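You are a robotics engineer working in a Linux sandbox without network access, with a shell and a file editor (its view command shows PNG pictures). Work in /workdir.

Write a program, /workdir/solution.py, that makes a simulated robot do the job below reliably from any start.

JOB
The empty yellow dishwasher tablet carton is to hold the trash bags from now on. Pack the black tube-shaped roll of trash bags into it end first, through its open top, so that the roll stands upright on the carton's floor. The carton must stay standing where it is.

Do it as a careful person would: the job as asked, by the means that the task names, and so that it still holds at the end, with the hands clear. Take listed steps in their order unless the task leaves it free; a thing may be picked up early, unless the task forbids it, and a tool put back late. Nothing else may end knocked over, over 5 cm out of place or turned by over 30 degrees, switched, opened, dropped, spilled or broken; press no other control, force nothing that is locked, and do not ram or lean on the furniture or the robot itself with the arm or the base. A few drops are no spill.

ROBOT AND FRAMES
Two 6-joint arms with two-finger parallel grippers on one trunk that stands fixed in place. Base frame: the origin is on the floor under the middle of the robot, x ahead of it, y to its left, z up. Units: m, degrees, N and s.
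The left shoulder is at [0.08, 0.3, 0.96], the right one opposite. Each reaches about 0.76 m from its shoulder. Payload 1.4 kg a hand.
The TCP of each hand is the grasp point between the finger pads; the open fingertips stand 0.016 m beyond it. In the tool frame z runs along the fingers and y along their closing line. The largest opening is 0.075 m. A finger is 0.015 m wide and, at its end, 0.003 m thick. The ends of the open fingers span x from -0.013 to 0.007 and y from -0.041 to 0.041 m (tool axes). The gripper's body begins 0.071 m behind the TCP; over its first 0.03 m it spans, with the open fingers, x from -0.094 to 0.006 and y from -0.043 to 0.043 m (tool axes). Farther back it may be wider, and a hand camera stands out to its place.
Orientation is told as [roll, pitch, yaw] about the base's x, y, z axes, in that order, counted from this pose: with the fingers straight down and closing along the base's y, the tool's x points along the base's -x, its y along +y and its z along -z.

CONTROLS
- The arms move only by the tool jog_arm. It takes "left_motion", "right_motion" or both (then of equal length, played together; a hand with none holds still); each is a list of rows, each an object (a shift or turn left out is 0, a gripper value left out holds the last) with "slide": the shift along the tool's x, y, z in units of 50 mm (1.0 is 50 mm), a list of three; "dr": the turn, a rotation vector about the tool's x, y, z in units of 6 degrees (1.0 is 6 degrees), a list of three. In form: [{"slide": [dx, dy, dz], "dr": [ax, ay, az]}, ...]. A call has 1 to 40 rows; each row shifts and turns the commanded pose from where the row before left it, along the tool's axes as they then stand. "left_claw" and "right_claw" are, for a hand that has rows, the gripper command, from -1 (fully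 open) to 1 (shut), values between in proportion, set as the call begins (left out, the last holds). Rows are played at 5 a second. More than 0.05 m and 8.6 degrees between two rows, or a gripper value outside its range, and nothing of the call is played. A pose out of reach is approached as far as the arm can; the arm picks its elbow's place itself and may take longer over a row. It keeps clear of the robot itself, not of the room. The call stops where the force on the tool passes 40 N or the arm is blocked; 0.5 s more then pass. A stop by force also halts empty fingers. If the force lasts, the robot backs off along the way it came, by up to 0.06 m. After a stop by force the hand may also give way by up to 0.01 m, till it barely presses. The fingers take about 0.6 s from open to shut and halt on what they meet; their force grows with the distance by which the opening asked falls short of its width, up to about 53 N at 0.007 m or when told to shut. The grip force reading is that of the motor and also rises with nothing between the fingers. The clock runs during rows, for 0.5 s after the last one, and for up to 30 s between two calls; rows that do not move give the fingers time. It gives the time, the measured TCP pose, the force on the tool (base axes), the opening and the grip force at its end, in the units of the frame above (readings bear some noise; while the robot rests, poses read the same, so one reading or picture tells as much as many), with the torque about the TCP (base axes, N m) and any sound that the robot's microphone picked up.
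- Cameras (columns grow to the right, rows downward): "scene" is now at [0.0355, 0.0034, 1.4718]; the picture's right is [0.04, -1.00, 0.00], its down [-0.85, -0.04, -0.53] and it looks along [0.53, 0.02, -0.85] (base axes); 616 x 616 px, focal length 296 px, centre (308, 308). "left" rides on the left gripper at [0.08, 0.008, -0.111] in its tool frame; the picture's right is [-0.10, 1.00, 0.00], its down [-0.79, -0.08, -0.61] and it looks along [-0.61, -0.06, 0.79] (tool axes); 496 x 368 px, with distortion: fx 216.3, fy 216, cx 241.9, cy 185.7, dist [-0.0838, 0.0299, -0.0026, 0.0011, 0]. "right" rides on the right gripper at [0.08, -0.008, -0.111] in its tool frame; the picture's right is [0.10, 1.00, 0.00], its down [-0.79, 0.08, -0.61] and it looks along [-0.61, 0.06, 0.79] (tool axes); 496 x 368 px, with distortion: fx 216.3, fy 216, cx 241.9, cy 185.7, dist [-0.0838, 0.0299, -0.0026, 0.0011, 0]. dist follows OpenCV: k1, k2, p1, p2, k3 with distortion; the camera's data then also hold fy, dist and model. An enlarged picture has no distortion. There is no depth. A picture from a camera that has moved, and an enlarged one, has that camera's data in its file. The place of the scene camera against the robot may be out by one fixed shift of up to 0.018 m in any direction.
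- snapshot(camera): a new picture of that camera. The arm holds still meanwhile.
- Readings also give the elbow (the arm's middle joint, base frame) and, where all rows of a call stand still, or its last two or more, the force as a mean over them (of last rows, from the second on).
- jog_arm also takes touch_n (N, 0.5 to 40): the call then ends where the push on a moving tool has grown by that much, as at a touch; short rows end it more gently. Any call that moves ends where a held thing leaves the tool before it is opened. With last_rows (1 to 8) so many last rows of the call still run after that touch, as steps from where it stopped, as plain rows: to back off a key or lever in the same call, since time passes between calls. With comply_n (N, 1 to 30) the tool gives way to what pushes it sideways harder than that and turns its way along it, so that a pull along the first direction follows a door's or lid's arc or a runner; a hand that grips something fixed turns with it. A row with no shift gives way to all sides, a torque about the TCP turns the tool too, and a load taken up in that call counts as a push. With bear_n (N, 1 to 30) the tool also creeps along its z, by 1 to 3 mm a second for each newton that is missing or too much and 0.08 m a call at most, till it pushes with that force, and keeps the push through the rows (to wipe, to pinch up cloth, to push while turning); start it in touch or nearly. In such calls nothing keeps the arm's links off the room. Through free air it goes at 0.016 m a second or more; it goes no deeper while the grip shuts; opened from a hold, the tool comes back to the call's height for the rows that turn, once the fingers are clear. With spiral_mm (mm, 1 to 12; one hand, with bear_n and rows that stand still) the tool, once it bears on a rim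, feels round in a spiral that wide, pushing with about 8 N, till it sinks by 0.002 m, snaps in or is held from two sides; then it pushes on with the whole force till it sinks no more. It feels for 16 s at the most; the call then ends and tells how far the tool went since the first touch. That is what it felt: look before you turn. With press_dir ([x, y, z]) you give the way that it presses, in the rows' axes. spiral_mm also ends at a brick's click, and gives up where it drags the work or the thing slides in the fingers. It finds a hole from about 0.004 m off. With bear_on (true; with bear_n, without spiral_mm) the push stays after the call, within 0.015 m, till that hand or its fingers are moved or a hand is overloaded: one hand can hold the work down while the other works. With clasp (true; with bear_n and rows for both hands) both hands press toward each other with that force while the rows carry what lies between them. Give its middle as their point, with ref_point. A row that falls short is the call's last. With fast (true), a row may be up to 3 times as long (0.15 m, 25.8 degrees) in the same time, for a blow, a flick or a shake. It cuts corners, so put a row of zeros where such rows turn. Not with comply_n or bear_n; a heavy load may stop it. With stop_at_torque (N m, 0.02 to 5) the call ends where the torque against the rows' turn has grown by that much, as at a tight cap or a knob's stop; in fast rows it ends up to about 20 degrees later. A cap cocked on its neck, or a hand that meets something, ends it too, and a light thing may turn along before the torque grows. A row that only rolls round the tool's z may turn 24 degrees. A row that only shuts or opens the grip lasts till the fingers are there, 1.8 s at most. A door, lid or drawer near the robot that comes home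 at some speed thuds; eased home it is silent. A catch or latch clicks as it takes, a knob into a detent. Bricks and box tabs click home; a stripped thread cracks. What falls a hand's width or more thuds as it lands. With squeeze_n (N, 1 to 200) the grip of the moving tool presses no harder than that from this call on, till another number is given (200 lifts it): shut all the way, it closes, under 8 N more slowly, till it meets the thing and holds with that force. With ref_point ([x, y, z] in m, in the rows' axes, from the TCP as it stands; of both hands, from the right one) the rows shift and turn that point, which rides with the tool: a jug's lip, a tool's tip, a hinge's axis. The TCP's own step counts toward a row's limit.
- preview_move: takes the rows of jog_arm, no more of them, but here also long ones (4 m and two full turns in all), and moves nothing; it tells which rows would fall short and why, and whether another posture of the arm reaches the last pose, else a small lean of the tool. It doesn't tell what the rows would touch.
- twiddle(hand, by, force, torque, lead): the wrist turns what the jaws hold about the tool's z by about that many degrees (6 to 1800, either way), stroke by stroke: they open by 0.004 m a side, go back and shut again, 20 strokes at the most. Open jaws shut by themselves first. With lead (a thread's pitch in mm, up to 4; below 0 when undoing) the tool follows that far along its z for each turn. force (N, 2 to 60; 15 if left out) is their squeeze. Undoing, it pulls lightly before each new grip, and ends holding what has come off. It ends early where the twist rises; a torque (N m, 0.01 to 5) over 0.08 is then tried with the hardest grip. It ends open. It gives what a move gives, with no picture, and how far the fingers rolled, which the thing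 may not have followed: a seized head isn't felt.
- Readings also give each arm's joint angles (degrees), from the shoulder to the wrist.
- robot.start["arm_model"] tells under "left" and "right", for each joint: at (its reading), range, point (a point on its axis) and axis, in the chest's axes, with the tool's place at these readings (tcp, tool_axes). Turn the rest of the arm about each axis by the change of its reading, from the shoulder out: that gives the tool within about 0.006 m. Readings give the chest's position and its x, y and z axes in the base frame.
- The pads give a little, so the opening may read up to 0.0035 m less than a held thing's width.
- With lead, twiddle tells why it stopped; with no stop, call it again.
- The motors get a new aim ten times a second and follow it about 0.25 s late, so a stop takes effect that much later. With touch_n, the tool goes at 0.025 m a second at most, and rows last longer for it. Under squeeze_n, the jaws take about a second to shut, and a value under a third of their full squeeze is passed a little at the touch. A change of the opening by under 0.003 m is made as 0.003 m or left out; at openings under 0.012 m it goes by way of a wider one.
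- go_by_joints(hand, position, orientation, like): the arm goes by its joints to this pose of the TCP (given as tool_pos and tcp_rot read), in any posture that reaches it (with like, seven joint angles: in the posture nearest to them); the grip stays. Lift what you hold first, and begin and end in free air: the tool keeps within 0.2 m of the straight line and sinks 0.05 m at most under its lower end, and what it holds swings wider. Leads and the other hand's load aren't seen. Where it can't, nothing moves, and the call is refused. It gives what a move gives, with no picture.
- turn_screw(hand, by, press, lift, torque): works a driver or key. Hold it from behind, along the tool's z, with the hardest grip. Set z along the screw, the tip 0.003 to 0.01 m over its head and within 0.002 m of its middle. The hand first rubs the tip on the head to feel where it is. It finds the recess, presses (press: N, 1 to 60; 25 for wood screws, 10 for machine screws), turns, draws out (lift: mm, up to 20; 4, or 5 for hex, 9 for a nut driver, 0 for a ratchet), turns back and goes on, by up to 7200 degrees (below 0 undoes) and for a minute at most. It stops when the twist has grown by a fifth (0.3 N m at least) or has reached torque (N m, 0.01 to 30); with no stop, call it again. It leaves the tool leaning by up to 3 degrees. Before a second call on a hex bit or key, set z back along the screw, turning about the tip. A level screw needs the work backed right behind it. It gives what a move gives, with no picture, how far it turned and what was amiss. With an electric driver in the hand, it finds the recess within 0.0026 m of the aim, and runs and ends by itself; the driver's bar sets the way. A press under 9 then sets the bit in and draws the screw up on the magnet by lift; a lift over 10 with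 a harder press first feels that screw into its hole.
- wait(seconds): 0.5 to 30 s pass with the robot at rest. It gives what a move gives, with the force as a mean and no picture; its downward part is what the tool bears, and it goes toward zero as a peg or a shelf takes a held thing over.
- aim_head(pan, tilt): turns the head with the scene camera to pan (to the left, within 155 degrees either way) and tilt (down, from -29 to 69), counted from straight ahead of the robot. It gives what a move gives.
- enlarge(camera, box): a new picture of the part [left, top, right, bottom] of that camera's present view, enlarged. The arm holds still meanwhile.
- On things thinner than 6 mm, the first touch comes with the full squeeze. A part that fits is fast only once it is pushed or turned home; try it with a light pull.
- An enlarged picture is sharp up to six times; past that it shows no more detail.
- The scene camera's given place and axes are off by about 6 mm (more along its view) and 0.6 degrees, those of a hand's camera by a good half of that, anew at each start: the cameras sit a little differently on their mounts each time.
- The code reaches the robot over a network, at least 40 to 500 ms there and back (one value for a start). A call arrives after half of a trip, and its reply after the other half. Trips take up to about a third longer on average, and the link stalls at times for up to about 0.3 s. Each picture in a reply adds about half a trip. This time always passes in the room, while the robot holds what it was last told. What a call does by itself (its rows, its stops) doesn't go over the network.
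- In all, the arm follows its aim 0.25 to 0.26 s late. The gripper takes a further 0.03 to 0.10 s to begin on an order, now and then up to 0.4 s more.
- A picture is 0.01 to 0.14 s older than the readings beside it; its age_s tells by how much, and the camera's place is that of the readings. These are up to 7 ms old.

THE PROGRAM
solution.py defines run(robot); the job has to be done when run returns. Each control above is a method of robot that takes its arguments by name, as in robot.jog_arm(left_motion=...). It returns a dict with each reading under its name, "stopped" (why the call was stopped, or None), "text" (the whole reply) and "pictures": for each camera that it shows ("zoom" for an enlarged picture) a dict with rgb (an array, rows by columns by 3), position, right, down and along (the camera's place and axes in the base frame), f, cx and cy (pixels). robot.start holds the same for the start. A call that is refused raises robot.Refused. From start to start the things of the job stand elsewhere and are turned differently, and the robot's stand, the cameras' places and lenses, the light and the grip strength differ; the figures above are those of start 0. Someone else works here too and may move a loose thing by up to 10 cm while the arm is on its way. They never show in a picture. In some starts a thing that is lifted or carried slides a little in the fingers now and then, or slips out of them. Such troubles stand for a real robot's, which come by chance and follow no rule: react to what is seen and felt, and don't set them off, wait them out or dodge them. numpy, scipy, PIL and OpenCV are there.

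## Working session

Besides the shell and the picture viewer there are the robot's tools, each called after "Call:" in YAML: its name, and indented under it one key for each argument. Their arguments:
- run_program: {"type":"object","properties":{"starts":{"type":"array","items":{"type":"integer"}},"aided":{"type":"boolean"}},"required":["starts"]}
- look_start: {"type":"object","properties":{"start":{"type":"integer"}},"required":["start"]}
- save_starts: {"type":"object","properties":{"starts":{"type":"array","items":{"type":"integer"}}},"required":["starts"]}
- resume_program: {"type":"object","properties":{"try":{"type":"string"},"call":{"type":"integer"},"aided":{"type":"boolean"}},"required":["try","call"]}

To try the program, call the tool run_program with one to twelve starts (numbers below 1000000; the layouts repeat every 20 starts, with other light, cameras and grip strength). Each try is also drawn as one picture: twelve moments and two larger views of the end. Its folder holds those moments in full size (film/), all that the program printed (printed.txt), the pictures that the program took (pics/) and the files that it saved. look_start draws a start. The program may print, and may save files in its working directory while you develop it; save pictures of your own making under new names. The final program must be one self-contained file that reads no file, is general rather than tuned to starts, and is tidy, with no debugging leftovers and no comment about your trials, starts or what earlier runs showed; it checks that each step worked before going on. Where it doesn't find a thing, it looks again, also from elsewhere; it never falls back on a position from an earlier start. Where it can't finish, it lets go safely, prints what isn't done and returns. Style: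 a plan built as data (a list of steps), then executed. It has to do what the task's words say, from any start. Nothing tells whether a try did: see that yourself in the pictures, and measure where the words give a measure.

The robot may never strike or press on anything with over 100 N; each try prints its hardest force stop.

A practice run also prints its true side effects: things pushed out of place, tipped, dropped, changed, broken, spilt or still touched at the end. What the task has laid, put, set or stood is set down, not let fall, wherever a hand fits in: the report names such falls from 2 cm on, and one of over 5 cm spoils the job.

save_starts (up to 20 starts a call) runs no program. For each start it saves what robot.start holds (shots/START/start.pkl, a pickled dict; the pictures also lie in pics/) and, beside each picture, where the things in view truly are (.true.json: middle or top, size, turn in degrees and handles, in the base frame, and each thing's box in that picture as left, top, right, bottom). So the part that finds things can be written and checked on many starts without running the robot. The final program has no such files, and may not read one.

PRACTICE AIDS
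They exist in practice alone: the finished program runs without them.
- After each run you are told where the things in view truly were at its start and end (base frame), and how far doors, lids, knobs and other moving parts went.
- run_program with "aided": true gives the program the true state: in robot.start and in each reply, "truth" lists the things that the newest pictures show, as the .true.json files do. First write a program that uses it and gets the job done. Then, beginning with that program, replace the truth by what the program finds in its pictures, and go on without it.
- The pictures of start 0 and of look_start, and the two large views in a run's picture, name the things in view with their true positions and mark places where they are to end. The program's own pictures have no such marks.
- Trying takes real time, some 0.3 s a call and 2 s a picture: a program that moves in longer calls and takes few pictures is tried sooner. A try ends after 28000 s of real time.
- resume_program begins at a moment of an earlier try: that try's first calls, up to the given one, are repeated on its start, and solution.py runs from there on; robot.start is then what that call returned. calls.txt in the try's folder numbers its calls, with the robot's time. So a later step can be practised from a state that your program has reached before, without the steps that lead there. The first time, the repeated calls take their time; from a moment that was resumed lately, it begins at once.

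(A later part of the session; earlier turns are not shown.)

```bash
cd /workdir && ls && cat build.sh && cat src/a_geometry.py && cat src/b_vision.py
```

```text
build.sh
dev
pics
runs
shots
solution.py
src
start0
#!/bin/bash
cd /workdir
if [ "$1" = final ]; then cat src/*.py | grep -v '#DEV$' > solution.py; else cat src/*.py dev/wrap.py > solution.py; fi
python -c "import solution" && wc -l solution.py
import warnings
from dataclasses import dataclass
from functools import partial

import cv2
import numpy as np
from scipy.optimize import least_squares
from scipy.spatial.transform import Rotation

# Known sizes, in metres.
COUNTER_Z = 0.91
CARTON_BODY = np.array([0.073, 0.034])  # half length and half width
SHRINK = 0.0003
CARTON_RIM = np.array([0.069, 0.0315])
CARTON_EDGES = {  # from and to in mm, and points on it; mirrored for the other faces
    "side rim": ((-58, 31.5, 175), (58, 31.5, 175), 23),
    "end rim": ((69.1, -20, 174.6), (69.1, 20, 174.6), 8),
    "side foot": ((-65, 34, 0), (65, 34, 0), 26),
    "end foot": ((73.2, -26, 0), (73.2, 26, 0), 10),
    "side flap": ((70.3, 31.4, 150), (66, 29.4, 172), 8),
    "end flap": ((70.4, 31.7, 150), (67.7, 27.9, 172), 8),
    "corner": ((72.9, 33.7, 10), (72.8, 33.6, 138), 26),
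    "panel top": ((73, -22, 129), (73, 22, 129), 8),
    "panel edge": ((73, 30, 15), (73, 30, 125), 22),
}
CARTON_HEIGHT = 0.175
CARTON_FLOOR = 0.003
ROLL_RADIUS = 0.0258
ROLL_LENGTH = 0.19
ROLL_BEVEL = 0.0012
ROLL_BAND = (0.057, 0.127)  # the label lies between these heights, the rest is black

X, Y, Z = np.eye(3)
CARTON_MIDDLE = 0.12 * Z
ROLL_MIDDLE = ROLL_LENGTH / 2 * Z
ROLL_TOP = ROLL_LENGTH * Z
FINGERS_DOWN = np.diag([-1.0, 1.0, -1.0])
FINGER_EDGES = [  # of one open finger, in the tool frame: from, to, points on it, way out
    ([0.0057, 0.0401, 0.0152], [0.0058, 0.0448, -0.0110], 8, Y),
    ([0.0058, 0.0448, -0.0110], [0.0059, 0.0610, -0.0497], 12, Y),
    ([-0.0126, 0.0375, 0.0084], [-0.0918, 0.0377, -0.0944], 14, -Y),
    ([0.0057, 0.0376, 0.0152], [0.0057, 0.0404, 0.0152], 3, Z),
]
FINGER_BOX = [70, 5, 410, 257]  # the part of a hand camera's picture that holds the fingers and what is between them
FINGER_UNDERSIDE = 0.007
HAND_FOOTPRINT = np.array([[0, side * np.interp(z, [-0.06, 0.016], [0.065, 0.042]), z]
                           for z in np.arange(0.016, -0.3, -0.01) for side in (-1, 0, 1)])

# How the job is done.
TOP_IN_HAND = np.array([-0.015, 0, -0.002])  # the middle of the roll's top, in the tool frame
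STAND_OFFS = (0.12, 0.055, 0)
REST_RADIUS = 0.26
TRAVEL_Z = 1.22
CARRY_Z = 1.29
WATCH_Z = 1.14
WATCH_DISTANCE = 0.28
HEAD_POSES = [(3, 46), (25, 40), (-20, 40), (3, 60)]
PLANAR = [0.03, 0.03, 0, 0, 0, 10]  # how far a thing that stays on the counter may shift and turn
STILL = {"slide": [0, 0, 0]}


# ---------------------------------------------------------------- geometry

def unit(v):
    v = np.asarray(v, float)
    return v / (np.linalg.norm(v, axis=-1, keepdims=True) + 1e-12)


def turn(rotvec):
    """Rotation matrices of rotation vectors given in degrees."""
    return Rotation.from_rotvec(rotvec, degrees=True).as_matrix()


def rotvec_of(matrix):
    return Rotation.from_matrix(matrix).as_rotvec(degrees=True)


def turn_onto(a, b):
    """The smallest rotation that takes the direction a to the direction b."""
    normal = np.cross(a, b)
    return turn(unit(normal) * np.degrees(np.arctan2(np.linalg.norm(normal), a @ b)))


def heading(azimuth):
    return turn(azimuth * Z) @ X


def azimuth_of(v):
    return float(np.degrees(np.arctan2(v[1], v[0])))


def tool_axes(azimuth, dip=0.0, twist=0.0):
    """The tool's axes with the fingers pointing along an azimuth, dipped below level."""
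    return turn(azimuth * Z) @ turn((dip - 90) * Y) @ FINGERS_DOWN @ turn(twist * Z)


@dataclass
class Pose:
    p: np.ndarray
    R: np.ndarray

    def __matmul__(self, other):
        return Pose(self.p + self.R @ other.p, self.R @ other.R)

    def inverse(self):
        return Pose(-self.R.T @ self.p, self.R.T)

    def apply(self, points):
        return np.asarray(points) @ self.R.T + self.p

    def shifted(self, by):
        return Pose(self.p + by, self.R)

    @property
    def axis(self):
        return self.R[:, 2]

    @property
    def tilt(self):
        return float(np.degrees(np.arccos(np.clip(self.R[2, 2], -1, 1))))




# ---------------------------------------------------------------- fitting outlines to pictures

YELLOW, DARK, ANY, BLACK_FACE = range(4)  # what an edge has on its inner side; the last is no edge


def camera_pose(picture):
    axes = np.array([picture[k] for k in ("right", "down", "along")]).T
    return Pose(np.array(picture["position"]), Rotation.from_matrix(axes).as_matrix())


class View:
    """A picture without distortion, with its camera and what may hide things in it."""

    def __init__(self, picture, pose, carton=None):
        rgb = cv2.GaussianBlur(picture["rgb"].astype(np.float32), (0, 0), 0.7)
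        yellow = (rgb[..., :2].min(-1) - rgb[..., 2]) / (rgb[..., 1] + 20)
        brightness = np.log(rgb.mean(-1) + 20)
        self.features = np.dstack([brightness - np.percentile(brightness[::8, ::8], 70), np.clip((yellow - 0.2) / 0.5, 0, 1)])
        self.size = np.array(rgb.shape[1::-1])
        self.f, self.centre = picture["f"], np.array([picture["cx"], picture["cy"]])
        self.pose, self.carton = pose, carton
        self.ceiling = np.inf  # a hand hides what is higher

    def project(self, points):
        local = (points - self.pose.p) @ self.pose.R
        return self.centre + self.f * local[..., :2] / np.maximum(local[..., 2:], 1e-3)

    def shows(self, points):
        """Which points lie in the picture, under the ceiling and not behind a wall of the carton."""
        pixels = self.project(points)
        x, y = pixels[..., 0], pixels[..., 1]
        shown = (x > 3) & (y > 3) & (x < self.size[0] - 3) & (y < self.size[1] - 3) & (points[..., 2] < self.ceiling)
        if self.carton is None:
            return shown
        start = self.carton.inverse().apply(points)
        ray = self.carton.inverse().apply(self.pose.p) - start
        middle, half = -start[..., :2] / (ray[..., :2] + 1e-9), CARTON_RIM / np.abs(ray[..., :2] + 1e-9)
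        enter = np.maximum(middle[..., 0] - half[..., 0], middle[..., 1] - half[..., 1])
        leave = np.minimum(middle[..., 0] + half[..., 0], middle[..., 1] + half[..., 1])
        for t in (enter, leave):
            shown &= (enter > leave) | (t < 0) | (start[..., 2] + t * ray[..., 2] > CARTON_HEIGHT + 0.003)
        return shown

    def sample(self, pixels):
        """Log brightness and yellowness at an array of pixels."""
        where = (pixels - 0.5).astype(np.float32)
        return cv2.remap(self.features, where, None, cv2.INTER_LINEAR, borderMode=cv2.BORDER_REPLICATE)

    def outline(self, model, pose):
        return model(pose.inverse().apply(self.pose.p))


@dataclass
class Outline:
    """Points on a thing's visible edges, in its own frame, with the way out of each edge."""
    points: np.ndarray
    outward: np.ndarray
    kinds: np.ndarray

    @staticmethod
    def of(curves, eye):
        """Curves are (points, roughly outward, kind); eye is the camera's place."""
        points, outward, kinds = [], [], []
        for curve, rough, kind in curves:
            across = unit(np.cross(np.gradient(curve, axis=0), curve - eye))
            points.append(curve)
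            outward.append(across * np.sign((across * rough).sum(-1, keepdims=True)))
            kinds.append(np.full(len(curve), kind))
        return Outline(*map(np.concatenate, (points, outward, kinds)))


def carton_outline(eye):
    """The carton's edges that show from eye. Its frame: the middle of its foot, x along its length."""
    above = eye[2] > CARTON_HEIGHT + 0.02
    curves = []

    def add(name, mirror, outward, kind=YELLOW):
        curves.append((np.linspace(*CARTON_EDGES[name]) * mirror / 1000, outward, kind))

    def turned_to_eye(k, side):
        return (side * eye[k] - CARTON_BODY[k]) / np.linalg.norm(eye[:2])

    for s in (1, -1):
        for name, face in (("end", turned_to_eye(0, s)), ("side", turned_to_eye(1, s))):
            if face > 0.1 or above:
                add(name + " rim", [s, s, 1], Z, YELLOW if face > 0.1 else ANY)
            if face > 0.25:
                add(name + " foot", [s, s, 1], -Z)
        end = turned_to_eye(0, s)
        if end > 0.25:
            add("panel top", [s, s, 1], -Z)
        for t in (1, -1):
            side, corner = turned_to_eye(1, t), np.array([s, t, 1])
            if end > (0.06 if side > 0 else 0.25):
                add("panel edge", corner, -t * Y)
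            if end * side < 0 and max(end, side) > 0.15:
                name, outward = ("end", t * Y) if end > 0 else ("side", s * X)
                add(name + " flap", corner, outward)
                if max(end, side) > 0.25:
                    add("corner", corner, outward)
    return Outline.of(curves, eye)


def roll_outline(eye):
    """The roll's silhouette and its label's ends. Its frame: the middle of its foot, z along it."""
    toward = np.arctan2(eye[1], eye[0])
    graze = np.arccos(min(ROLL_RADIUS / (np.linalg.norm(eye[:2]) + 1e-9), 1))
    curves = []

    def spokes(angles):
        return np.stack([np.cos(toward + angles), np.sin(toward + angles), np.zeros_like(angles)], -1)

    for start, end, kind, count in ((0, ROLL_BAND[0], DARK, 13), (*ROLL_BAND, ANY, 16), (ROLL_BAND[1], ROLL_LENGTH, DARK, 14)):
        heights = np.linspace(start + 0.004, end - 0.004, count)[:, None]
        curves += [(ROLL_RADIUS * spoke + heights * Z, spoke, kind) for spoke in spokes(np.array([graze, -graze]))]
        if kind == DARK:
            curves += [(ROLL_RADIUS * spoke + heights[1::2] * Z, spoke, BLACK_FACE) for spoke in spokes(np.array([-0.7, -0.25, 0.25, 0.7]))]
    arc = np.linspace(-1.15, 1.15, 17)
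    for height, outward, bevel in ((0, -Z, 0), (ROLL_LENGTH, Z, ROLL_BEVEL)):
        rim = spokes(arc + np.pi * ((eye - height * Z) @ outward > 0))
        curves.append((ROLL_RADIUS * rim + height * Z - bevel * (rim + outward), rim + outward, DARK))
    for height, outward in zip(ROLL_BAND, (Z, -Z)):
        curves.append((ROLL_RADIUS * spokes(arc[2:-2]) + height * Z, outward, DARK))
    return Outline.of(curves, eye)


def finger_outline(eye):
    """The edges of the open fingers as their own hand's camera shows them, in the tool frame."""
    curves = []
    for side in (1, -1):
        for start, end, count, outward in FINGER_EDGES:
            curve = np.linspace(start, end, count + 2)[1:-1]
            curves.append((curve * [1, side, 1], outward * [1, side, 1], DARK))
    return Outline.of(curves, eye)


def contrast(inner, outer, kinds):
    """How well the colours on the two sides of outline points suit their kinds of edge."""
    step = outer - inner
    return np.choose(kinds, [-step[..., 1], step[..., 0], np.abs(step[..., 0]), -0.5 - (inner + outer)[..., 0] / 2])


def scores(view, outline, places, axes, blur):
    """The mean contrast along an outline for many poses, taken blur metres to each side of it."""
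    def placed(points):
        return points @ axes.transpose(0, 2, 1) + places[:, None]

    inner, outer = (view.sample(view.project(placed(outline.points + side * outline.outward))) for side in (-blur, blur))
    return (np.tanh(2 * contrast(inner, outer, outline.kinds)) * view.shows(placed(outline.points))).mean(1)


def search(views, model, guess, spread, pivot, count):
    """The pose near a guess whose outline shows best."""
    rng = np.random.default_rng(0)
    outlines = [view.outline(model, guess) for view in views]
    steps = rng.uniform(-1, 1, (count, 6))
    for blur, jitter in ((0.006, 0.2), (0.004, 0.1), (0.003, 0.05), (0.002, 0.02), (0.0015, 0)):
        axes = guess.R @ turn(steps[:, 3:] * spread[3:])
        places = guess.apply(pivot + steps[:, :3] * spread[:3]) - axes @ pivot
        order = np.argsort(-sum(scores(view, outline, places, axes, blur) for view, outline in zip(views, outlines)))
        steps = np.repeat(steps[order[:30]], 20, axis=0)
        steps = np.clip(steps + rng.normal(0, jitter, steps.shape), -1.2, 1.2)
    return Pose(places[order[0]], axes[order[0]])


class Edges:
    """The edges in a picture that lie across a predicted outline, up to reach metres from it."""

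    def __init__(self, view, model, pose, reach):
        outline = view.outline(model, pose)
        points = pose.apply(outline.points)
        pixels = view.project(points)
        scale = view.f / np.linalg.norm(points - view.pose.p, axis=1)
        normals = unit(view.project(pose.apply(outline.points + 0.001 * outline.outward)) - pixels)
        along = normals[:, ::-1] * [1, -1] * scale[:, None]
        half = max(5, int(2 * reach * scale.mean()))
        offsets = np.arange(-half - 3, half + 4) / 2
        across = pixels[:, None] + offsets[:, None] * normals[:, None]
        profile = np.mean([view.sample(across + k * along[:, None]) for k in np.linspace(-0.002, 0.002, 5)], axis=0)
        strength = contrast(profile[:, :-4], profile[:, 4:], outline.kinds[:, None])
        offsets = offsets[2:-2]
        peak = (strength * np.exp(-0.5 * (offsets / offsets[-1]) ** 2))[:, 1:-1].argmax(1) + 1
        left, top, right = (strength[np.arange(len(peak)), peak + k] for k in (-1, 0, 1))
        offset = offsets[peak] + 0.25 * np.clip((right - left) / np.maximum(2 * top - left - right, 1e-6), -1, 1)
        shown = view.shows(points) & (outline.kinds != BLACK_FACE)
        good = shown & (top > 0.05)
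        self.view, self.sought = view, max(shown.sum(), 30)
        self.points, self.pixels = outline.points[good], (pixels + offset[:, None] * normals)[good]
        self.normals, self.weights = (normals / scale[:, None])[good], np.minimum(top[good] / 0.2, 1)
        self.blurred = (outline.kinds != ANY)[good]

    def misses(self, pose, shrink):
        """How far the edges lie inside the outline. Blur and gloss make dark things look a little shrunk."""
        return ((self.view.project(pose.apply(self.points)) - self.pixels) * self.normals).sum(1) - shrink * self.blurred


@dataclass
class Fit:
    pose: Pose
    supports: list  # for each view, the share of the visible outline that lies within a millimetre of an edge

    @property
    def support(self):
        return min(self.supports)


def refine(views, model, guess, spread, pivot, start=None):
    """Fits a pose to the edges near it. spread: its doubt along and about its own axes at the pivot, in m and degrees."""
    spread = np.array(spread) + 1e-5

    def pose_at(step):
        axes = guess.R @ turn(step[3:6] * spread[3:])
        return Pose(guess.apply(pivot + step[:3] * spread[:3]) - axes @ pivot, axes)

    def misses(step):
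        pose = pose_at(step)
        return [e.misses(pose, SHRINK * shrink) for e, shrink in zip(edges, step[6:])]

    first = guess.inverse() @ (start or guess)
    step = np.r_[np.r_[first.apply(pivot) - pivot, rotvec_of(first.R)] / spread, np.zeros(len(views))]
    identity = np.eye(len(step))
    for reach, tolerance in ((0.005, 0.0015), (0.003, 0.0008), (0.002, 0.0005)):
        edges = [Edges(view, model, pose_at(step), reach) for view in views]
        trust = np.concatenate([e.weights for e in edges])
        slopes = np.array([np.concatenate(misses(step + d)) - np.concatenate(misses(step)) for d in 0.01 * identity]) / 0.01
        for _ in range(8):
            off = np.concatenate(misses(step))
            weighted = slopes * 0.5 * trust / (tolerance ** 2 + off ** 2)
            step = step - np.linalg.solve(weighted @ slopes.T + identity, weighted @ off + step)
    return Fit(pose_at(step), [(np.abs(m) < 0.001).sum() / e.sought for m, e in zip(misses(step), edges)])


def locate(views, model, guess, spread, pivot, count=3000):
    """Searches the whole spread round a guess, and fits what it finds."""
    return refine(views, model, guess, spread, pivot, search(views, model, guess, np.array(spread), pivot, count))
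```

```bash
cd /workdir && cat src/c_find.py src/d_robot.py
```

```text
# ---------------------------------------------------------------- finding things on the counter

def counter_spots(step, height):
    """A grid over the part of the counter that the arms reach."""
    xs, ys = np.meshgrid(np.arange(0.26, 0.80, step), np.arange(-0.55, 0.60, step))
    return np.c_[xs.ravel(), ys.ravel(), np.full(xs.size, height)]


def facing(axes, places, eye):
    """Frames with the given z axes and x turned to the eye."""
    ys = unit(np.cross(axes, eye - places))
    return np.stack([np.cross(ys, axes), ys, np.broadcast_to(axes, ys.shape)], -1)


def distinct(found, pivot, count):
    """The best few poses that are not the same thing. found: a list of (scores, places, axes)."""
    score, places, axes = map(np.concatenate, zip(*found))
    middles = places + axes @ pivot
    poses = []
    while len(poses) < count and score.max(initial=0) > 0.15:
        best = score.argmax()
        poses.append(Pose(places[best], axes[best]))
        score[np.linalg.norm(middles - middles[best], axis=1) < 0.04] = 0
    return poses


def carton_guesses(view):
    """Where the carton may stand, likeliest first."""
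    eye = view.pose.p
    spots = counter_spots(0.008, COUNTER_Z)
    front = spots + 0.05 * unit((eye - spots) * [1, 1, 0])
    yellow = view.sample(view.project(front[:, None] + np.linspace(0.1, 0.2, 8)[:, None] * Z))[..., 1]
    spots = spots[yellow.max(1) > 0.6]
    found = [(np.zeros(0), np.zeros((0, 3)), np.zeros((0, 3, 3)))]
    for yaw in range(0, 180, 10) if len(spots) else ():
        axes = facing(Z, spots, eye) @ turn(yaw * Z)
        outline = carton_outline(turn(-yaw * Z) @ [0.45, 0, eye[2] - COUNTER_Z])
        found.append((scores(view, outline, spots, axes, 0.006), spots, axes))
    return distinct(found, CARTON_MIDDLE, 3)


def roll_guesses(view, counter_z, standing):
    """Where the roll may stand or lie, likeliest first."""
    eye = view.pose.p
    middles = counter_spots(0.006, counter_z + (ROLL_LENGTH / 2 if standing else ROLL_RADIUS))
    bare = np.median(view.sample(view.project(middles.reshape(-1, 1, 3)[::7]))[..., 0])
    found = [(np.zeros(0), np.zeros((0, 3)), np.zeros((0, 3, 3)))]
    for axis in [Z] if standing else map(heading, range(0, 180, 8)):
        probes = middles[:, None] + np.array([0.05, 0.065, 0.08, -0.05, -0.065, -0.08])[:, None] * axis
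        dark = view.sample(view.project(probes))[..., 0] < bare - 0.4
        spots = middles[(dark.sum(1) >= 2) & ((view.shows(probes) & ~dark).sum(1) <= 2)]
        if len(spots):
            axes = facing(axis, spots, eye)
            places = spots - axes @ ROLL_MIDDLE
            outline = roll_outline(np.mean((eye - places)[:, None] @ axes, axis=(0, 1)))
            found.append((scores(view, outline, places, axes, 0.006), places, axes))
    return distinct(found, ROLL_MIDDLE, 4)


# ---------------------------------------------------------------- the robot

class Setback(Exception):
    """A step did not work out."""


def require(condition, complaint):
    if not condition:
        raise Setback(complaint)


class Arm:
    """One arm. Its pose is the reading, corrected by what the cameras have shown."""

    def __init__(self, robot, side):
        self.robot, self.side = robot, side
        self.sign = 1 if side == "left" else -1
        model = robot.start["arm_model"][side]
        chest = Pose(np.array(robot.start["chest position"]), np.array(robot.start["chest axes"]).T)
        moving = [k for k, (low, high) in enumerate(model["range"]) if high > low]
        self.zero, self.limits, points, axes = (np.array(model[k])[moving] for k in ("at", "range", "point", "axis"))
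        self.joint_points, self.joint_axes = chest.apply(points), unit(axes @ chest.R.T)
        self.zero_tool = chest @ Pose(np.array(model["tcp"]), np.array(model["tool_axes"]).T)
        self.base = self.joint_points[0] * [1, 1, 0]
        self.offset, self.skew = np.zeros(3), np.eye(3)
        self.read(robot.start)
        self.aim = self.reading

    def read(self, reply):
        with warnings.catch_warnings():
            warnings.simplefilter("ignore")
            axes = Rotation.from_euler("xyz", reply[self.side + "_tcp_rot"], degrees=True).as_matrix()
        self.reading = Pose(np.array(reply[self.side + "_tool_pos"]), axes @ FINGERS_DOWN)
        self.gap = reply[self.side + "_finger_gap"]

    def corrected(self, reading):
        return Pose(reading.p + self.offset, reading.R @ self.skew)

    def uncorrected(self, pose):
        return Pose(pose.p - self.offset, pose.R @ self.skew.T)

    @property
    def pose(self):
        return self.corrected(self.reading)

    def correct(self, pose):
        """Takes note that the tool truly is at this pose."""
        self.offset, self.skew = pose.p - self.reading.p, self.reading.R.T @ pose.R

    def bearing(self, point):
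        return azimuth_of(point - self.base)

    def reaches(self, pose, margin=4):
        """Whether joint angles that keep a margin from their limits give this pose."""
        wanted = self.uncorrected(pose)

        def miss(angles):
            tool = self.zero_tool
            for point, axes in zip(self.joint_points[::-1], turn(self.joint_axes * (angles - self.zero)[:, None])[::-1]):
                tool = Pose(point - axes @ point, axes) @ tool
            return np.r_[tool.p - wanted.p, 0.003 * rotvec_of(tool.R @ wanted.R.T)]

        seed = [-np.clip(self.bearing(wanted.p), -90, 90), 0, 90, 0, 90, 0]
        fit = least_squares(miss, seed, bounds=(self.limits + [margin, -margin]).T, max_nfev=40)
        return np.linalg.norm(fit.fun) < 0.001

    def play(self, rows, **options):
        for first in range(0, len(rows), 40):
            reply = self.robot.jog_arm(**{self.side + "_motion": rows[first:first + 40]}, **options)
            self.read(reply)
            if reply["stopped"]:
                self.aim = self.reading
                raise Setback(f"the {self.side} arm was stopped: {reply['stopped']}")

    def move(self, *poses, step=0.025):
        """Goes through poses in straight lines, allowing for the present lag behind the command."""
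        lag = self.reading.inverse() @ self.aim
        rows = []
        for pose in poses:
            aim = self.uncorrected(pose) @ lag
            shift, rotvec = aim.p - self.aim.p, rotvec_of(self.aim.R.T @ aim.R)
            count = int(max(np.linalg.norm(shift) / step, np.linalg.norm(rotvec) / 6)) + 1
            for _ in range(count):
                rows.append({"slide": (self.aim.R.T @ shift / count / 0.05).tolist(), "dr": (rotvec / count / 6).tolist()})
                self.aim = Pose(self.aim.p + shift / count, self.aim.R @ turn(rotvec / count))
        self.play(rows + [STILL])
        trace(self.side, "move", self.pose.p * 1000, "err", (self.pose.p - pose.p) * 1000, rotvec_of(pose.R.T @ self.pose.R), "lag", (self.reading.p - self.aim.p) * 1000, self.gap * 1000)  #DEV

    def settle(self, pose, within=0.0015, step=0.015, tries=4):
        """Goes to a pose, and again while sag and friction leave the tool off it."""
        for _ in range(tries):
            self.move(pose, step=step)
            if np.linalg.norm(self.pose.p - pose.p) < within and np.linalg.norm(rotvec_of(pose.R.T @ self.pose.R)) < 1:
                return

    def set_claw(self, claw):
        self.play([STILL] * 5, **{self.side + "_claw": claw})


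class HeadCamera:
    def __init__(self, robot):
        self.robot = robot
        self.fix = Pose(np.zeros(3), np.eye(3))
        self.overview = None

    def look(self, carton=None):
        picture = self.robot.snapshot(camera="scene")["pictures"]["scene"]
        self.overview = View(picture, self.fix @ camera_pose(picture), carton)
        return self.overview

    def close_up(self, points, carton=None):
        pixels = self.overview.project(points)
        middle, half = (pixels.min(0) + pixels.max(0)) / 2, max(np.ptp(pixels, axis=0).max() / 2 + 12, 52)
        box = np.clip([middle - half, middle + half], 0, self.overview.size)
        require(np.ptp(box, axis=0).min() > 20, "the head camera is turned away")
        picture = self.robot.enlarge(camera="scene", box=box.astype(int).ravel().tolist())["pictures"]["zoom"]
        return View(picture, self.fix @ camera_pose(picture), carton)


class HandCamera:
    def __init__(self, robot, arm):
        self.robot, self.arm = robot, arm
        picture = robot.start["pictures"][arm.side]
        self.whole = View(picture, arm.reading.inverse() @ camera_pose(picture))
        self.fix = np.zeros(3)

    @property
    def mount(self):
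        return self.whole.pose.shifted(self.fix)

    def enlarge(self, box, carton=None):
        picture = self.robot.enlarge(camera=self.arm.side, box=box)["pictures"]["zoom"]
        self.arm.reading = camera_pose(picture) @ self.whole.pose.inverse()
        return View(picture, self.arm.pose @ self.mount, carton)

    def close_up(self, points, carton=None):
        pixels = self.whole.project(self.arm.pose.inverse().apply(points))
        box = np.clip([pixels.min(0) - 15, pixels.max(0) + 15], 0, self.whole.size)
        require(np.ptp(box, axis=0).min() > 20, f"the {self.arm.side} camera is turned away")
        return self.enlarge(box.astype(int).ravel().tolist(), carton)

    def between_fingers(self, carton=None):
        return self.enlarge(FINGER_BOX, carton)

    def calibrate(self):
        """Finds from the open fingers where the camera sits on the hand."""
        view = self.between_fingers()
        fingers, score, support = locate(view, finger_outline, self.arm.pose, [0.009] * 3 + [0] * 3, np.zeros(3), 1500)
        trace("fingers", self.arm.pose.inverse().apply(fingers.p) * 1000, score, support); keep("fingers", view, finger_outline, fingers)  #DEV
        if support > 0.7:
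            self.fix = self.fix - self.arm.pose.inverse().apply(fingers.p)
        return support > 0.7
```

```bash
cd /workdir && cat src/e_job.py dev/wrap.py
```

```text
# ---------------------------------------------------------------- the job

def corners(pose, half, low, high):
    return pose.apply([[a * half[0], b * half[1], z] for a in (-1, 1) for b in (-1, 1) for z in (low, high)])


def carton_corners(carton):
    return corners(carton, CARTON_BODY, 0, CARTON_HEIGHT)


def roll_corners(roll, high=ROLL_LENGTH):
    return corners(roll, [ROLL_RADIUS] * 2, 0, high)


def clearance(points, carton):
    """How near points come to the carton, seen from above."""
    beyond = np.abs(carton.inverse().apply(points)[..., :2]) - CARTON_BODY
    return (np.linalg.norm(np.maximum(beyond, 0), axis=-1) + np.minimum(beyond.max(-1), 0)).min()


def side_grasp(top, azimuth):
    """The level tool that holds an upright roll with its top there."""
    axes = tool_axes(azimuth)
    return Pose(top - axes @ TOP_IN_HAND, axes)


def backed(pose, distance):
    return pose.shifted(-distance * pose.axis)


def at_height(pose, z):
    return Pose(np.r_[pose.p[:2], z], pose.R)


class Job:
    def __init__(self, robot):
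        self.robot = robot
        self.arms = [Arm(robot, side) for side in ("left", "right")]
        self.eyes = {arm: HandCamera(robot, arm) for arm in self.arms}
        self.head = HeadCamera(robot)
        self.worker, self.watcher = self.arms
        self.calibrated = set()
        self.carton = self.roll = self.grip = None

    # ------------------------------------------------------------ looking

    def head_poses(self):
        """Turns the head to one way of looking after another."""
        for pan, tilt in HEAD_POSES:
            self.robot.aim_head(pan=pan, tilt=tilt)
            yield

    def sight_carton(self):
        for guess in carton_guesses(self.head.look()):
            view = self.head.close_up(carton_corners(guess))
            seen, score, support = locate(view, carton_outline, guess, [0.03, 0.03, 0.02, 0.7, 0.7, 20], CARTON_MIDDLE, 8000)
            trace("carton", seen.p * 1000, seen.tilt, score, support); keep("carton", view, carton_outline, seen)  #DEV
            if score > 0.35 and support > 0.65:
                self.carton = Pose(np.r_[seen.p[:2], COUNTER_Z], turn(azimuth_of(seen.R[:, 0]) * Z))
                self.head.fix = self.carton @ seen.inverse() @ self.head.fix
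                return True
        return False

    def sight_roll(self):
        overview = self.head.look(self.carton)
        for guess in roll_guesses(overview, COUNTER_Z, True):
            view = self.head.close_up(roll_corners(guess), self.carton)
            seen, score, support = locate(view, roll_outline, guess, [0.02, 0.02, 0.002, 0.5, 0.5, 0], ROLL_MIDDLE)
            trace("roll", seen.p * 1000, seen.tilt, score, support); keep("roll", view, roll_outline, seen); judge(self, seen)  #DEV
            if score > 0.25 and support > 0.5:
                self.roll = Pose(np.r_[seen.p[:2], COUNTER_Z], np.eye(3))
                return True
        return False

    def check_carton(self, view):
        """Follows the carton in a view of the head camera."""
        seen, (support,) = refine([view], carton_outline, self.carton, self.carton, PLANAR, CARTON_MIDDLE)
        if support < 0.55:
            seen, _, support = locate(view, carton_outline, self.carton, [0.03, 0.03, 0, 0, 0, 15], CARTON_MIDDLE)
        trace("  carton moved", (seen.p - self.carton.p) * 1000, support); keep("track", view, carton_outline, seen)  #DEV
        require(support > 0.45, "the carton is no longer where it was")
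        self.carton = seen

    def sight_roll_ahead(self, spread):
        """Finds the standing roll with the working hand's camera, and from it how the hand is turned."""
        arm = self.worker
        view = self.eyes[arm].between_fingers(self.carton)
        model = partial(roll_outline, low=0.07)
        seen, score, support = locate(view, model, self.roll, [spread] * 3 + [7, 7, 0], ROLL_TOP)
        trace("ahead", arm.pose.inverse().apply(seen.apply(ROLL_TOP)) * 1000, (seen.apply(ROLL_TOP) - self.roll.apply(ROLL_TOP)) * 1000, rotvec_of(seen.R), score, support); keep("ahead", view, model, seen)  #DEV
        require(score > 0.3 and support > 0.5, "the roll is not ahead of the fingers")
        level = turn_onto(seen.axis, Z)
        arm.correct(Pose(self.roll.apply(ROLL_TOP) + level @ (arm.pose.p - seen.apply(ROLL_TOP)), level @ arm.pose.R))

    def sight_grip(self, spread=(0, 0, 0.02, 0, 0, 0)):
        """Checks that the roll is in the fingers, and finds how far it has slid there."""
        arm = self.worker
        require(arm.gap > 0.04, "the roll has left the fingers")
        view = self.eyes[arm].between_fingers(self.carton)
        model = partial(roll_outline, low=0.07)
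        seen, score, support = locate(view, model, arm.pose @ self.grip, spread, ROLL_TOP, 1000)
        g = arm.pose.inverse() @ seen; trace("  grip", g.apply(ROLL_TOP) * 1000, np.degrees(g.axis[1:]), score, support); keep("grip", view, model, seen)  #DEV
        if support > 0.45:
            self.grip = arm.pose.inverse() @ seen

    def watch(self, points):
        """A view from the watching hand, placed by the carton in it."""
        eye = self.eyes[self.watcher]
        view = eye.close_up(np.r_[carton_corners(self.carton), points])
        spread = [0.05, 0.05, 0.05, 7, 7, 9]
        seen, (support,) = refine([view], carton_outline, self.carton, self.carton, spread, CARTON_MIDDLE)
        if support < 0.75:
            seen, _, support = locate(view, carton_outline, self.carton, spread, CARTON_MIDDLE, 12000)
        trace("  watch", (seen.apply(CARTON_MIDDLE) - self.carton.apply(CARTON_MIDDLE)) * 1000, rotvec_of(seen.R @ self.carton.R.T), support); keep("watch", view, carton_outline, seen)  #DEV
        require(support > 0.55, "the watching hand does not see the carton")
        self.watcher.correct(self.carton @ seen.inverse() @ self.watcher.pose)
        view.pose, view.carton = self.watcher.pose @ eye.mount, self.carton
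        return view

    def sight_held_roll(self, spread):
        """Finds the held roll from above and from the side. Gives its pose in the carton's frame."""
        arm = self.worker
        self.sight_grip()
        guess = arm.pose @ self.grip
        above = self.head.close_up(np.r_[carton_corners(self.carton), roll_corners(guess, 0.12)])
        self.check_carton(above)
        above.carton = self.carton
        beside = self.watch(roll_corners(guess))
        model = partial(roll_outline, high=0.165)
        sigma = [spread] * 3 + [300 * spread] * 2 + [0]
        first, score, support = locate(beside, model, guess, sigma, ROLL_MIDDLE)
        seen, supports = refine([beside, above], model, first, guess, sigma, ROLL_MIDDLE)
        r = self.carton.inverse() @ seen; trace("held", r.p * 1000, np.degrees(r.axis[:2]), "surprise", (seen.p - guess.p) * 1000, "first", (first.p - seen.p) * 1000, score, support, supports); keep("beside", beside, model, seen); keep("above", above, model, seen); judge(self, seen)  #DEV
        require(score > 0.05 and supports[0] > 0.4, "the held roll cannot be made out")
        arm.correct(seen @ self.grip.inverse())
        return self.carton.inverse() @ seen

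    # ------------------------------------------------------------ planning

    def choose_heading(self, arm):
        """The direction in which an arm can come at the standing roll, clear of the carton."""
        top = self.roll.apply(ROLL_TOP)
        options = []
        for swing in range(-60, 61, 5):
            azimuth = arm.bearing(top) + swing
            room = clearance(side_grasp(top, azimuth).apply(HAND_FOOTPRINT), self.carton)
            if room > 0.006:
                options.append((abs(swing) * 1e-4 - min(room, 0.03), azimuth))
        for _, azimuth in sorted(options):
            grasp = side_grasp(top, azimuth)
            if all(map(arm.reaches, (grasp, backed(grasp, STAND_OFFS[1]), at_height(grasp, CARRY_Z)))):
                return azimuth
        return None

    def choose_spot(self, arm):
        """Where in the carton an arm can put the roll: near the middle, a little to its own side."""
        length = self.carton.R[:, 0]
        toward = -length @ heading(arm.bearing(self.carton.p))
        for along in (0.015 * toward, 0.03 * np.sign(toward)):
            spot = self.carton.p + along * length
            if arm.reaches(Pose(np.r_[spot[:2], CARRY_Z], tool_axes(arm.bearing(spot)))):
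                return along
        return None

    def watch_poses(self):
        """Poses from which the other hand sees the carton at a wide angle to the head's view."""
        arm, mount = self.watcher, self.eyes[self.watcher].mount
        for angle in (75, 60, 45, 30):
            azimuth = azimuth_of(self.carton.p - self.head.overview.pose.p) - arm.sign * angle
            axes = tool_axes(azimuth + arm.sign * 17, 8, arm.sign * 90)
            camera = np.r_[self.carton.p[:2], WATCH_Z] - WATCH_DISTANCE * heading(azimuth)
            pose = Pose(camera - axes @ mount.p, axes)
            if arm.reaches(pose, 14):
                yield pose

    def holding(self, height):
        """The tool's pose with the roll upright over its spot, its foot that high in the carton's frame."""
        foot = self.carton.apply([self.along, 0, height])
        axes = tool_axes(self.worker.bearing(foot))
        axes = turn_onto(axes @ self.grip.axis, Z) @ axes
        return Pose(foot - axes @ self.grip.p, axes)

    # ------------------------------------------------------------ steps

    def rest_pose(self, arm, z):
        return Pose(arm.base + REST_RADIUS * X + z * Z, tool_axes(0))

    def raise_hands(self):
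        for arm in self.arms:
            if arm.pose.axis[2] < -0.7:
                near = arm.pose.shifted(-0.015 * heading(arm.bearing(arm.pose.p)))
                arm.move(near.shifted(0.02 * Z * (near.p[2] < 0.98)), at_height(near, max(near.p[2], 1.0)))
            arm.move(self.rest_pose(arm, 1.12), step=0.03)

    def find_carton(self):
        require(any(self.sight_carton() for _ in self.head_poses()), "the carton is not to be seen standing")

    def find_roll(self):
        require(self.sight_roll() or any(self.sight_roll() for _ in self.head_poses()), "the roll is not to be seen")

    def choose_hands(self):
        for arm in self.arms:
            self.azimuth, self.along = self.choose_heading(arm), self.choose_spot(arm)
            trace("hands", arm.side, self.azimuth, self.along)  #DEV
            if self.azimuth is not None and self.along is not None:
                self.worker, self.watcher = arm, self.arms[arm is self.arms[0]]
                return
        raise Setback("neither arm reaches both the roll and the carton")

    def post_watcher(self):
        for pose in self.watch_poses():
            self.watcher.move(pose, step=0.03)
            self.watch(carton_corners(self.carton) + 0.04 * Z)
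            return
        raise Setback("no view of the carton from the side")

    def approach(self):
        arm = self.worker
        grasp = side_grasp(self.roll.apply(ROLL_TOP), self.azimuth)
        stand_offs = [d for d in STAND_OFFS if arm.reaches(backed(grasp, d))]
        first = backed(grasp, stand_offs[0])
        arm.move(at_height(arm.pose, TRAVEL_Z), at_height(first, TRAVEL_Z), step=0.03)
        before = self.roll
        require(self.sight_roll() and np.linalg.norm(self.roll.p - before.p) < 0.01, "the roll has been moved")
        for k, distance in enumerate(stand_offs):
            arm.settle(backed(grasp, distance), within=0.006 if distance else 0.002, step=0.02 if distance else 0.01)
            if arm not in self.calibrated and self.eyes[arm].calibrate():
                self.calibrated.add(arm)
            self.sight_roll_ahead(0.015 if k else 0.035)
        for _ in range(3):
            miss = grasp.inverse() @ arm.pose
            if np.abs(miss.p).max() < 0.0025 and np.abs(rotvec_of(miss.R)).max() < 1.5:
                break
            arm.settle(grasp, step=0.008)
            self.sight_roll_ahead(0.01)

    def take_hold(self):
        arm = self.worker
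        self.grip = arm.pose.inverse() @ self.roll
        arm.set_claw(1)
        require(0.044 < arm.gap < 0.058, "the fingers did not shut on the roll")
        self.sight_grip((0.004, 0.004, 0.004, 2, 2, 0))

    def lift(self):
        arm = self.worker
        start = arm.pose
        sagging = Pose(start.p, start.R @ turn(-4 * Y))
        arm.move(sagging.shifted(0.03 * Z), at_height(sagging, CARRY_Z), step=0.02)
        arm.settle(at_height(start, CARRY_Z), within=0.008)
        self.sight_grip()

    def carry(self):
        self.check_carton(self.head.close_up(carton_corners(self.carton)))
        self.worker.settle(self.holding(CARTON_HEIGHT + 0.03), within=0.004, step=0.02)

    def line_up(self):
        self.sight_held_roll(0.025)
        for height in (0.02, 0.012, 0.01, 0.01, 0.01, 0.01):
            self.worker.settle(self.holding(CARTON_HEIGHT + height), step=0.008)
            roll = self.sight_held_roll(0.008)
            if height < 0.015 and abs(roll.p[1]) < 0.002 and abs(roll.p[0] - self.along) < 0.006 and roll.tilt < 2:
                return
        raise Setback("the roll does not come to rest over the opening")

    def lower(self):
        arm = self.worker
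        for height in (0.155, 0.11):
            arm.settle(self.holding(height), within=0.003, step=0.008, tries=2)
            roll = self.sight_held_roll(0.006)
            require(roll.p[2] < height + 0.012, "the roll is caught on the carton")
        arm.settle(self.holding(0.04), within=0.003, step=0.008, tries=2)
        self.sight_grip()
        lowest = CARTON_HEIGHT + FINGER_UNDERSIDE + 0.001 - self.grip.inverse().p[2]
        for height in (0.01, 0.004, 0):
            arm.move(self.holding(max(lowest, CARTON_FLOOR) + height), step=0.004)
        self.head.close_up(carton_corners(self.carton)); judge(self, arm.pose @ self.grip); self.eyes[self.watcher].close_up(carton_corners(self.carton) + .03 * Z)  #DEV

    def let_go(self):
        arm = self.worker
        self.roll, self.grip = arm.pose @ self.grip, None
        arm.set_claw(-1)
        above = arm.pose.shifted(0.04 * Z)
        arm.move(above, backed(above, 0.08), step=0.02)
        arm.move(at_height(arm.pose, TRAVEL_Z), self.rest_pose(arm, TRAVEL_Z), step=0.03)

    def inspect(self):
        above = self.head.close_up(np.r_[carton_corners(self.carton), roll_corners(self.roll)])
        self.check_carton(above)
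        above.carton = self.carton
        beside = self.watch(roll_corners(self.roll))
        sigma = [0.045, 0.007, 0.003, 0.5, 0.5, 0]
        guess = self.carton.shifted(CARTON_FLOOR * Z)
        first, score, support = locate(above, roll_outline, guess, sigma, ROLL_TOP)
        seen, supports = refine([beside, above], roll_outline, first, guess, sigma, ROLL_TOP)
        r = self.carton.inverse() @ seen; trace("end", r.p * 1000, np.degrees(r.axis[:2]), score, support, supports); keep("beside", beside, roll_outline, seen); keep("above", above, roll_outline, seen); judge(self, seen)  #DEV

    def withdraw(self):
        for arm in self.arms:
            arm.move(at_height(arm.pose, TRAVEL_Z), self.rest_pose(arm, TRAVEL_Z), step=0.03)


PLAN = [Job.raise_hands, Job.find_carton, Job.find_roll, Job.choose_hands, Job.post_watcher, Job.approach, Job.take_hold,
        Job.lift, Job.carry, Job.line_up, Job.lower, Job.let_go, Job.inspect, Job.withdraw]


def run(robot):
    job = Job(robot)
    for step in PLAN:
        trace("==", step.__name__)  #DEV
        try:
            step(job)
        except Setback as setback:
            print("Not done:", step.__name__, setback)
            robot.wait(seconds=2); job.head.look()  #DEV
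            return


import pickle, traceback, time as _time
np.set_printoptions(precision=1, suppress=True, linewidth=200)
OUT, LOG, KEPT, TRUE, CLOCK = [], [], [], {}, [0]
def _fmt(x):
    if isinstance(x, (float, np.floating)): return f"{x:.2f}"
    if isinstance(x, list): return "[" + " ".join(map(_fmt, x)) + "]"
    return str(x)
def trace(*a): OUT.append(f"{len(LOG):3d} {CLOCK[0]:5.1f} " + " ".join(map(_fmt, a)))
def keep(tag, view, model, pose):
    o = model(pose.inverse().apply(view.pose.p)); P = pose.apply(o.points)
    KEPT.append(dict(tag=tag, call=view.call, pixels=view.project(P)[view.shows(P)], pose=(pose.p, pose.R), cam=(view.pose.p, view.pose.R),
                     carton=None if view.carton is None else (view.carton.p, view.carton.R)))
def judge(job, roll):
    a, b = TRUE.get("roll of trash bags"), TRUE.get("dishwasher tablet box")
    if a and b and job.carton is not None:
        yaw = b["yaw"] + 180 * round((azimuth_of(job.carton.R[:, 0]) - b["yaw"]) / 180)
        true = Pose(np.array([*b["centre"][:2], .91]), turn(yaw * Z)).inverse().apply(a["centre"])
        trace("      TRUE mid", true * 1000, "error", (job.carton.inverse().apply(roll.apply(ROLL_MIDDLE)) - true) * 1000, "tilt", a["tilt"], roll.tilt, "box", b["centre"], b["tilt"])
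_view_init = View.__init__
def _init(self, *a, **k):
    _view_init(self, *a, **k); self.call = len(LOG) - 1
View.__init__ = _init
class Proxy:
    def __init__(self, robot): self._r = robot; self.start = robot.start; self.Refused = robot.Refused
    def __getattr__(self, name):
        def call(**k):
            r = getattr(self._r, name)(**k)
            e = {x: v for x, v in r.items() if x != "pictures"}
            e["pictures"] = {n: {**p, "rgb": cv2.imencode(".png", p["rgb"])[1]} for n, p in (r.get("pictures") or {}).items()}
            LOG.append((name, k, e)); CLOCK[0] = r.get("time_s", CLOCK[0])
            t = r.get("truth") or []
            for x in (t["things"] if isinstance(t, dict) else t): TRUE[x["name"]] = x
            return r
        return call
_run = run
def run(robot):
    try: _run(Proxy(robot))
    except Exception: trace(traceback.format_exc()); print(traceback.format_exc()[-600:])
    finally:
        open("out.txt", "w").write("\n".join(OUT) + "\n"); pickle.dump((LOG, KEPT), open("dev.pkl", "wb"))
```

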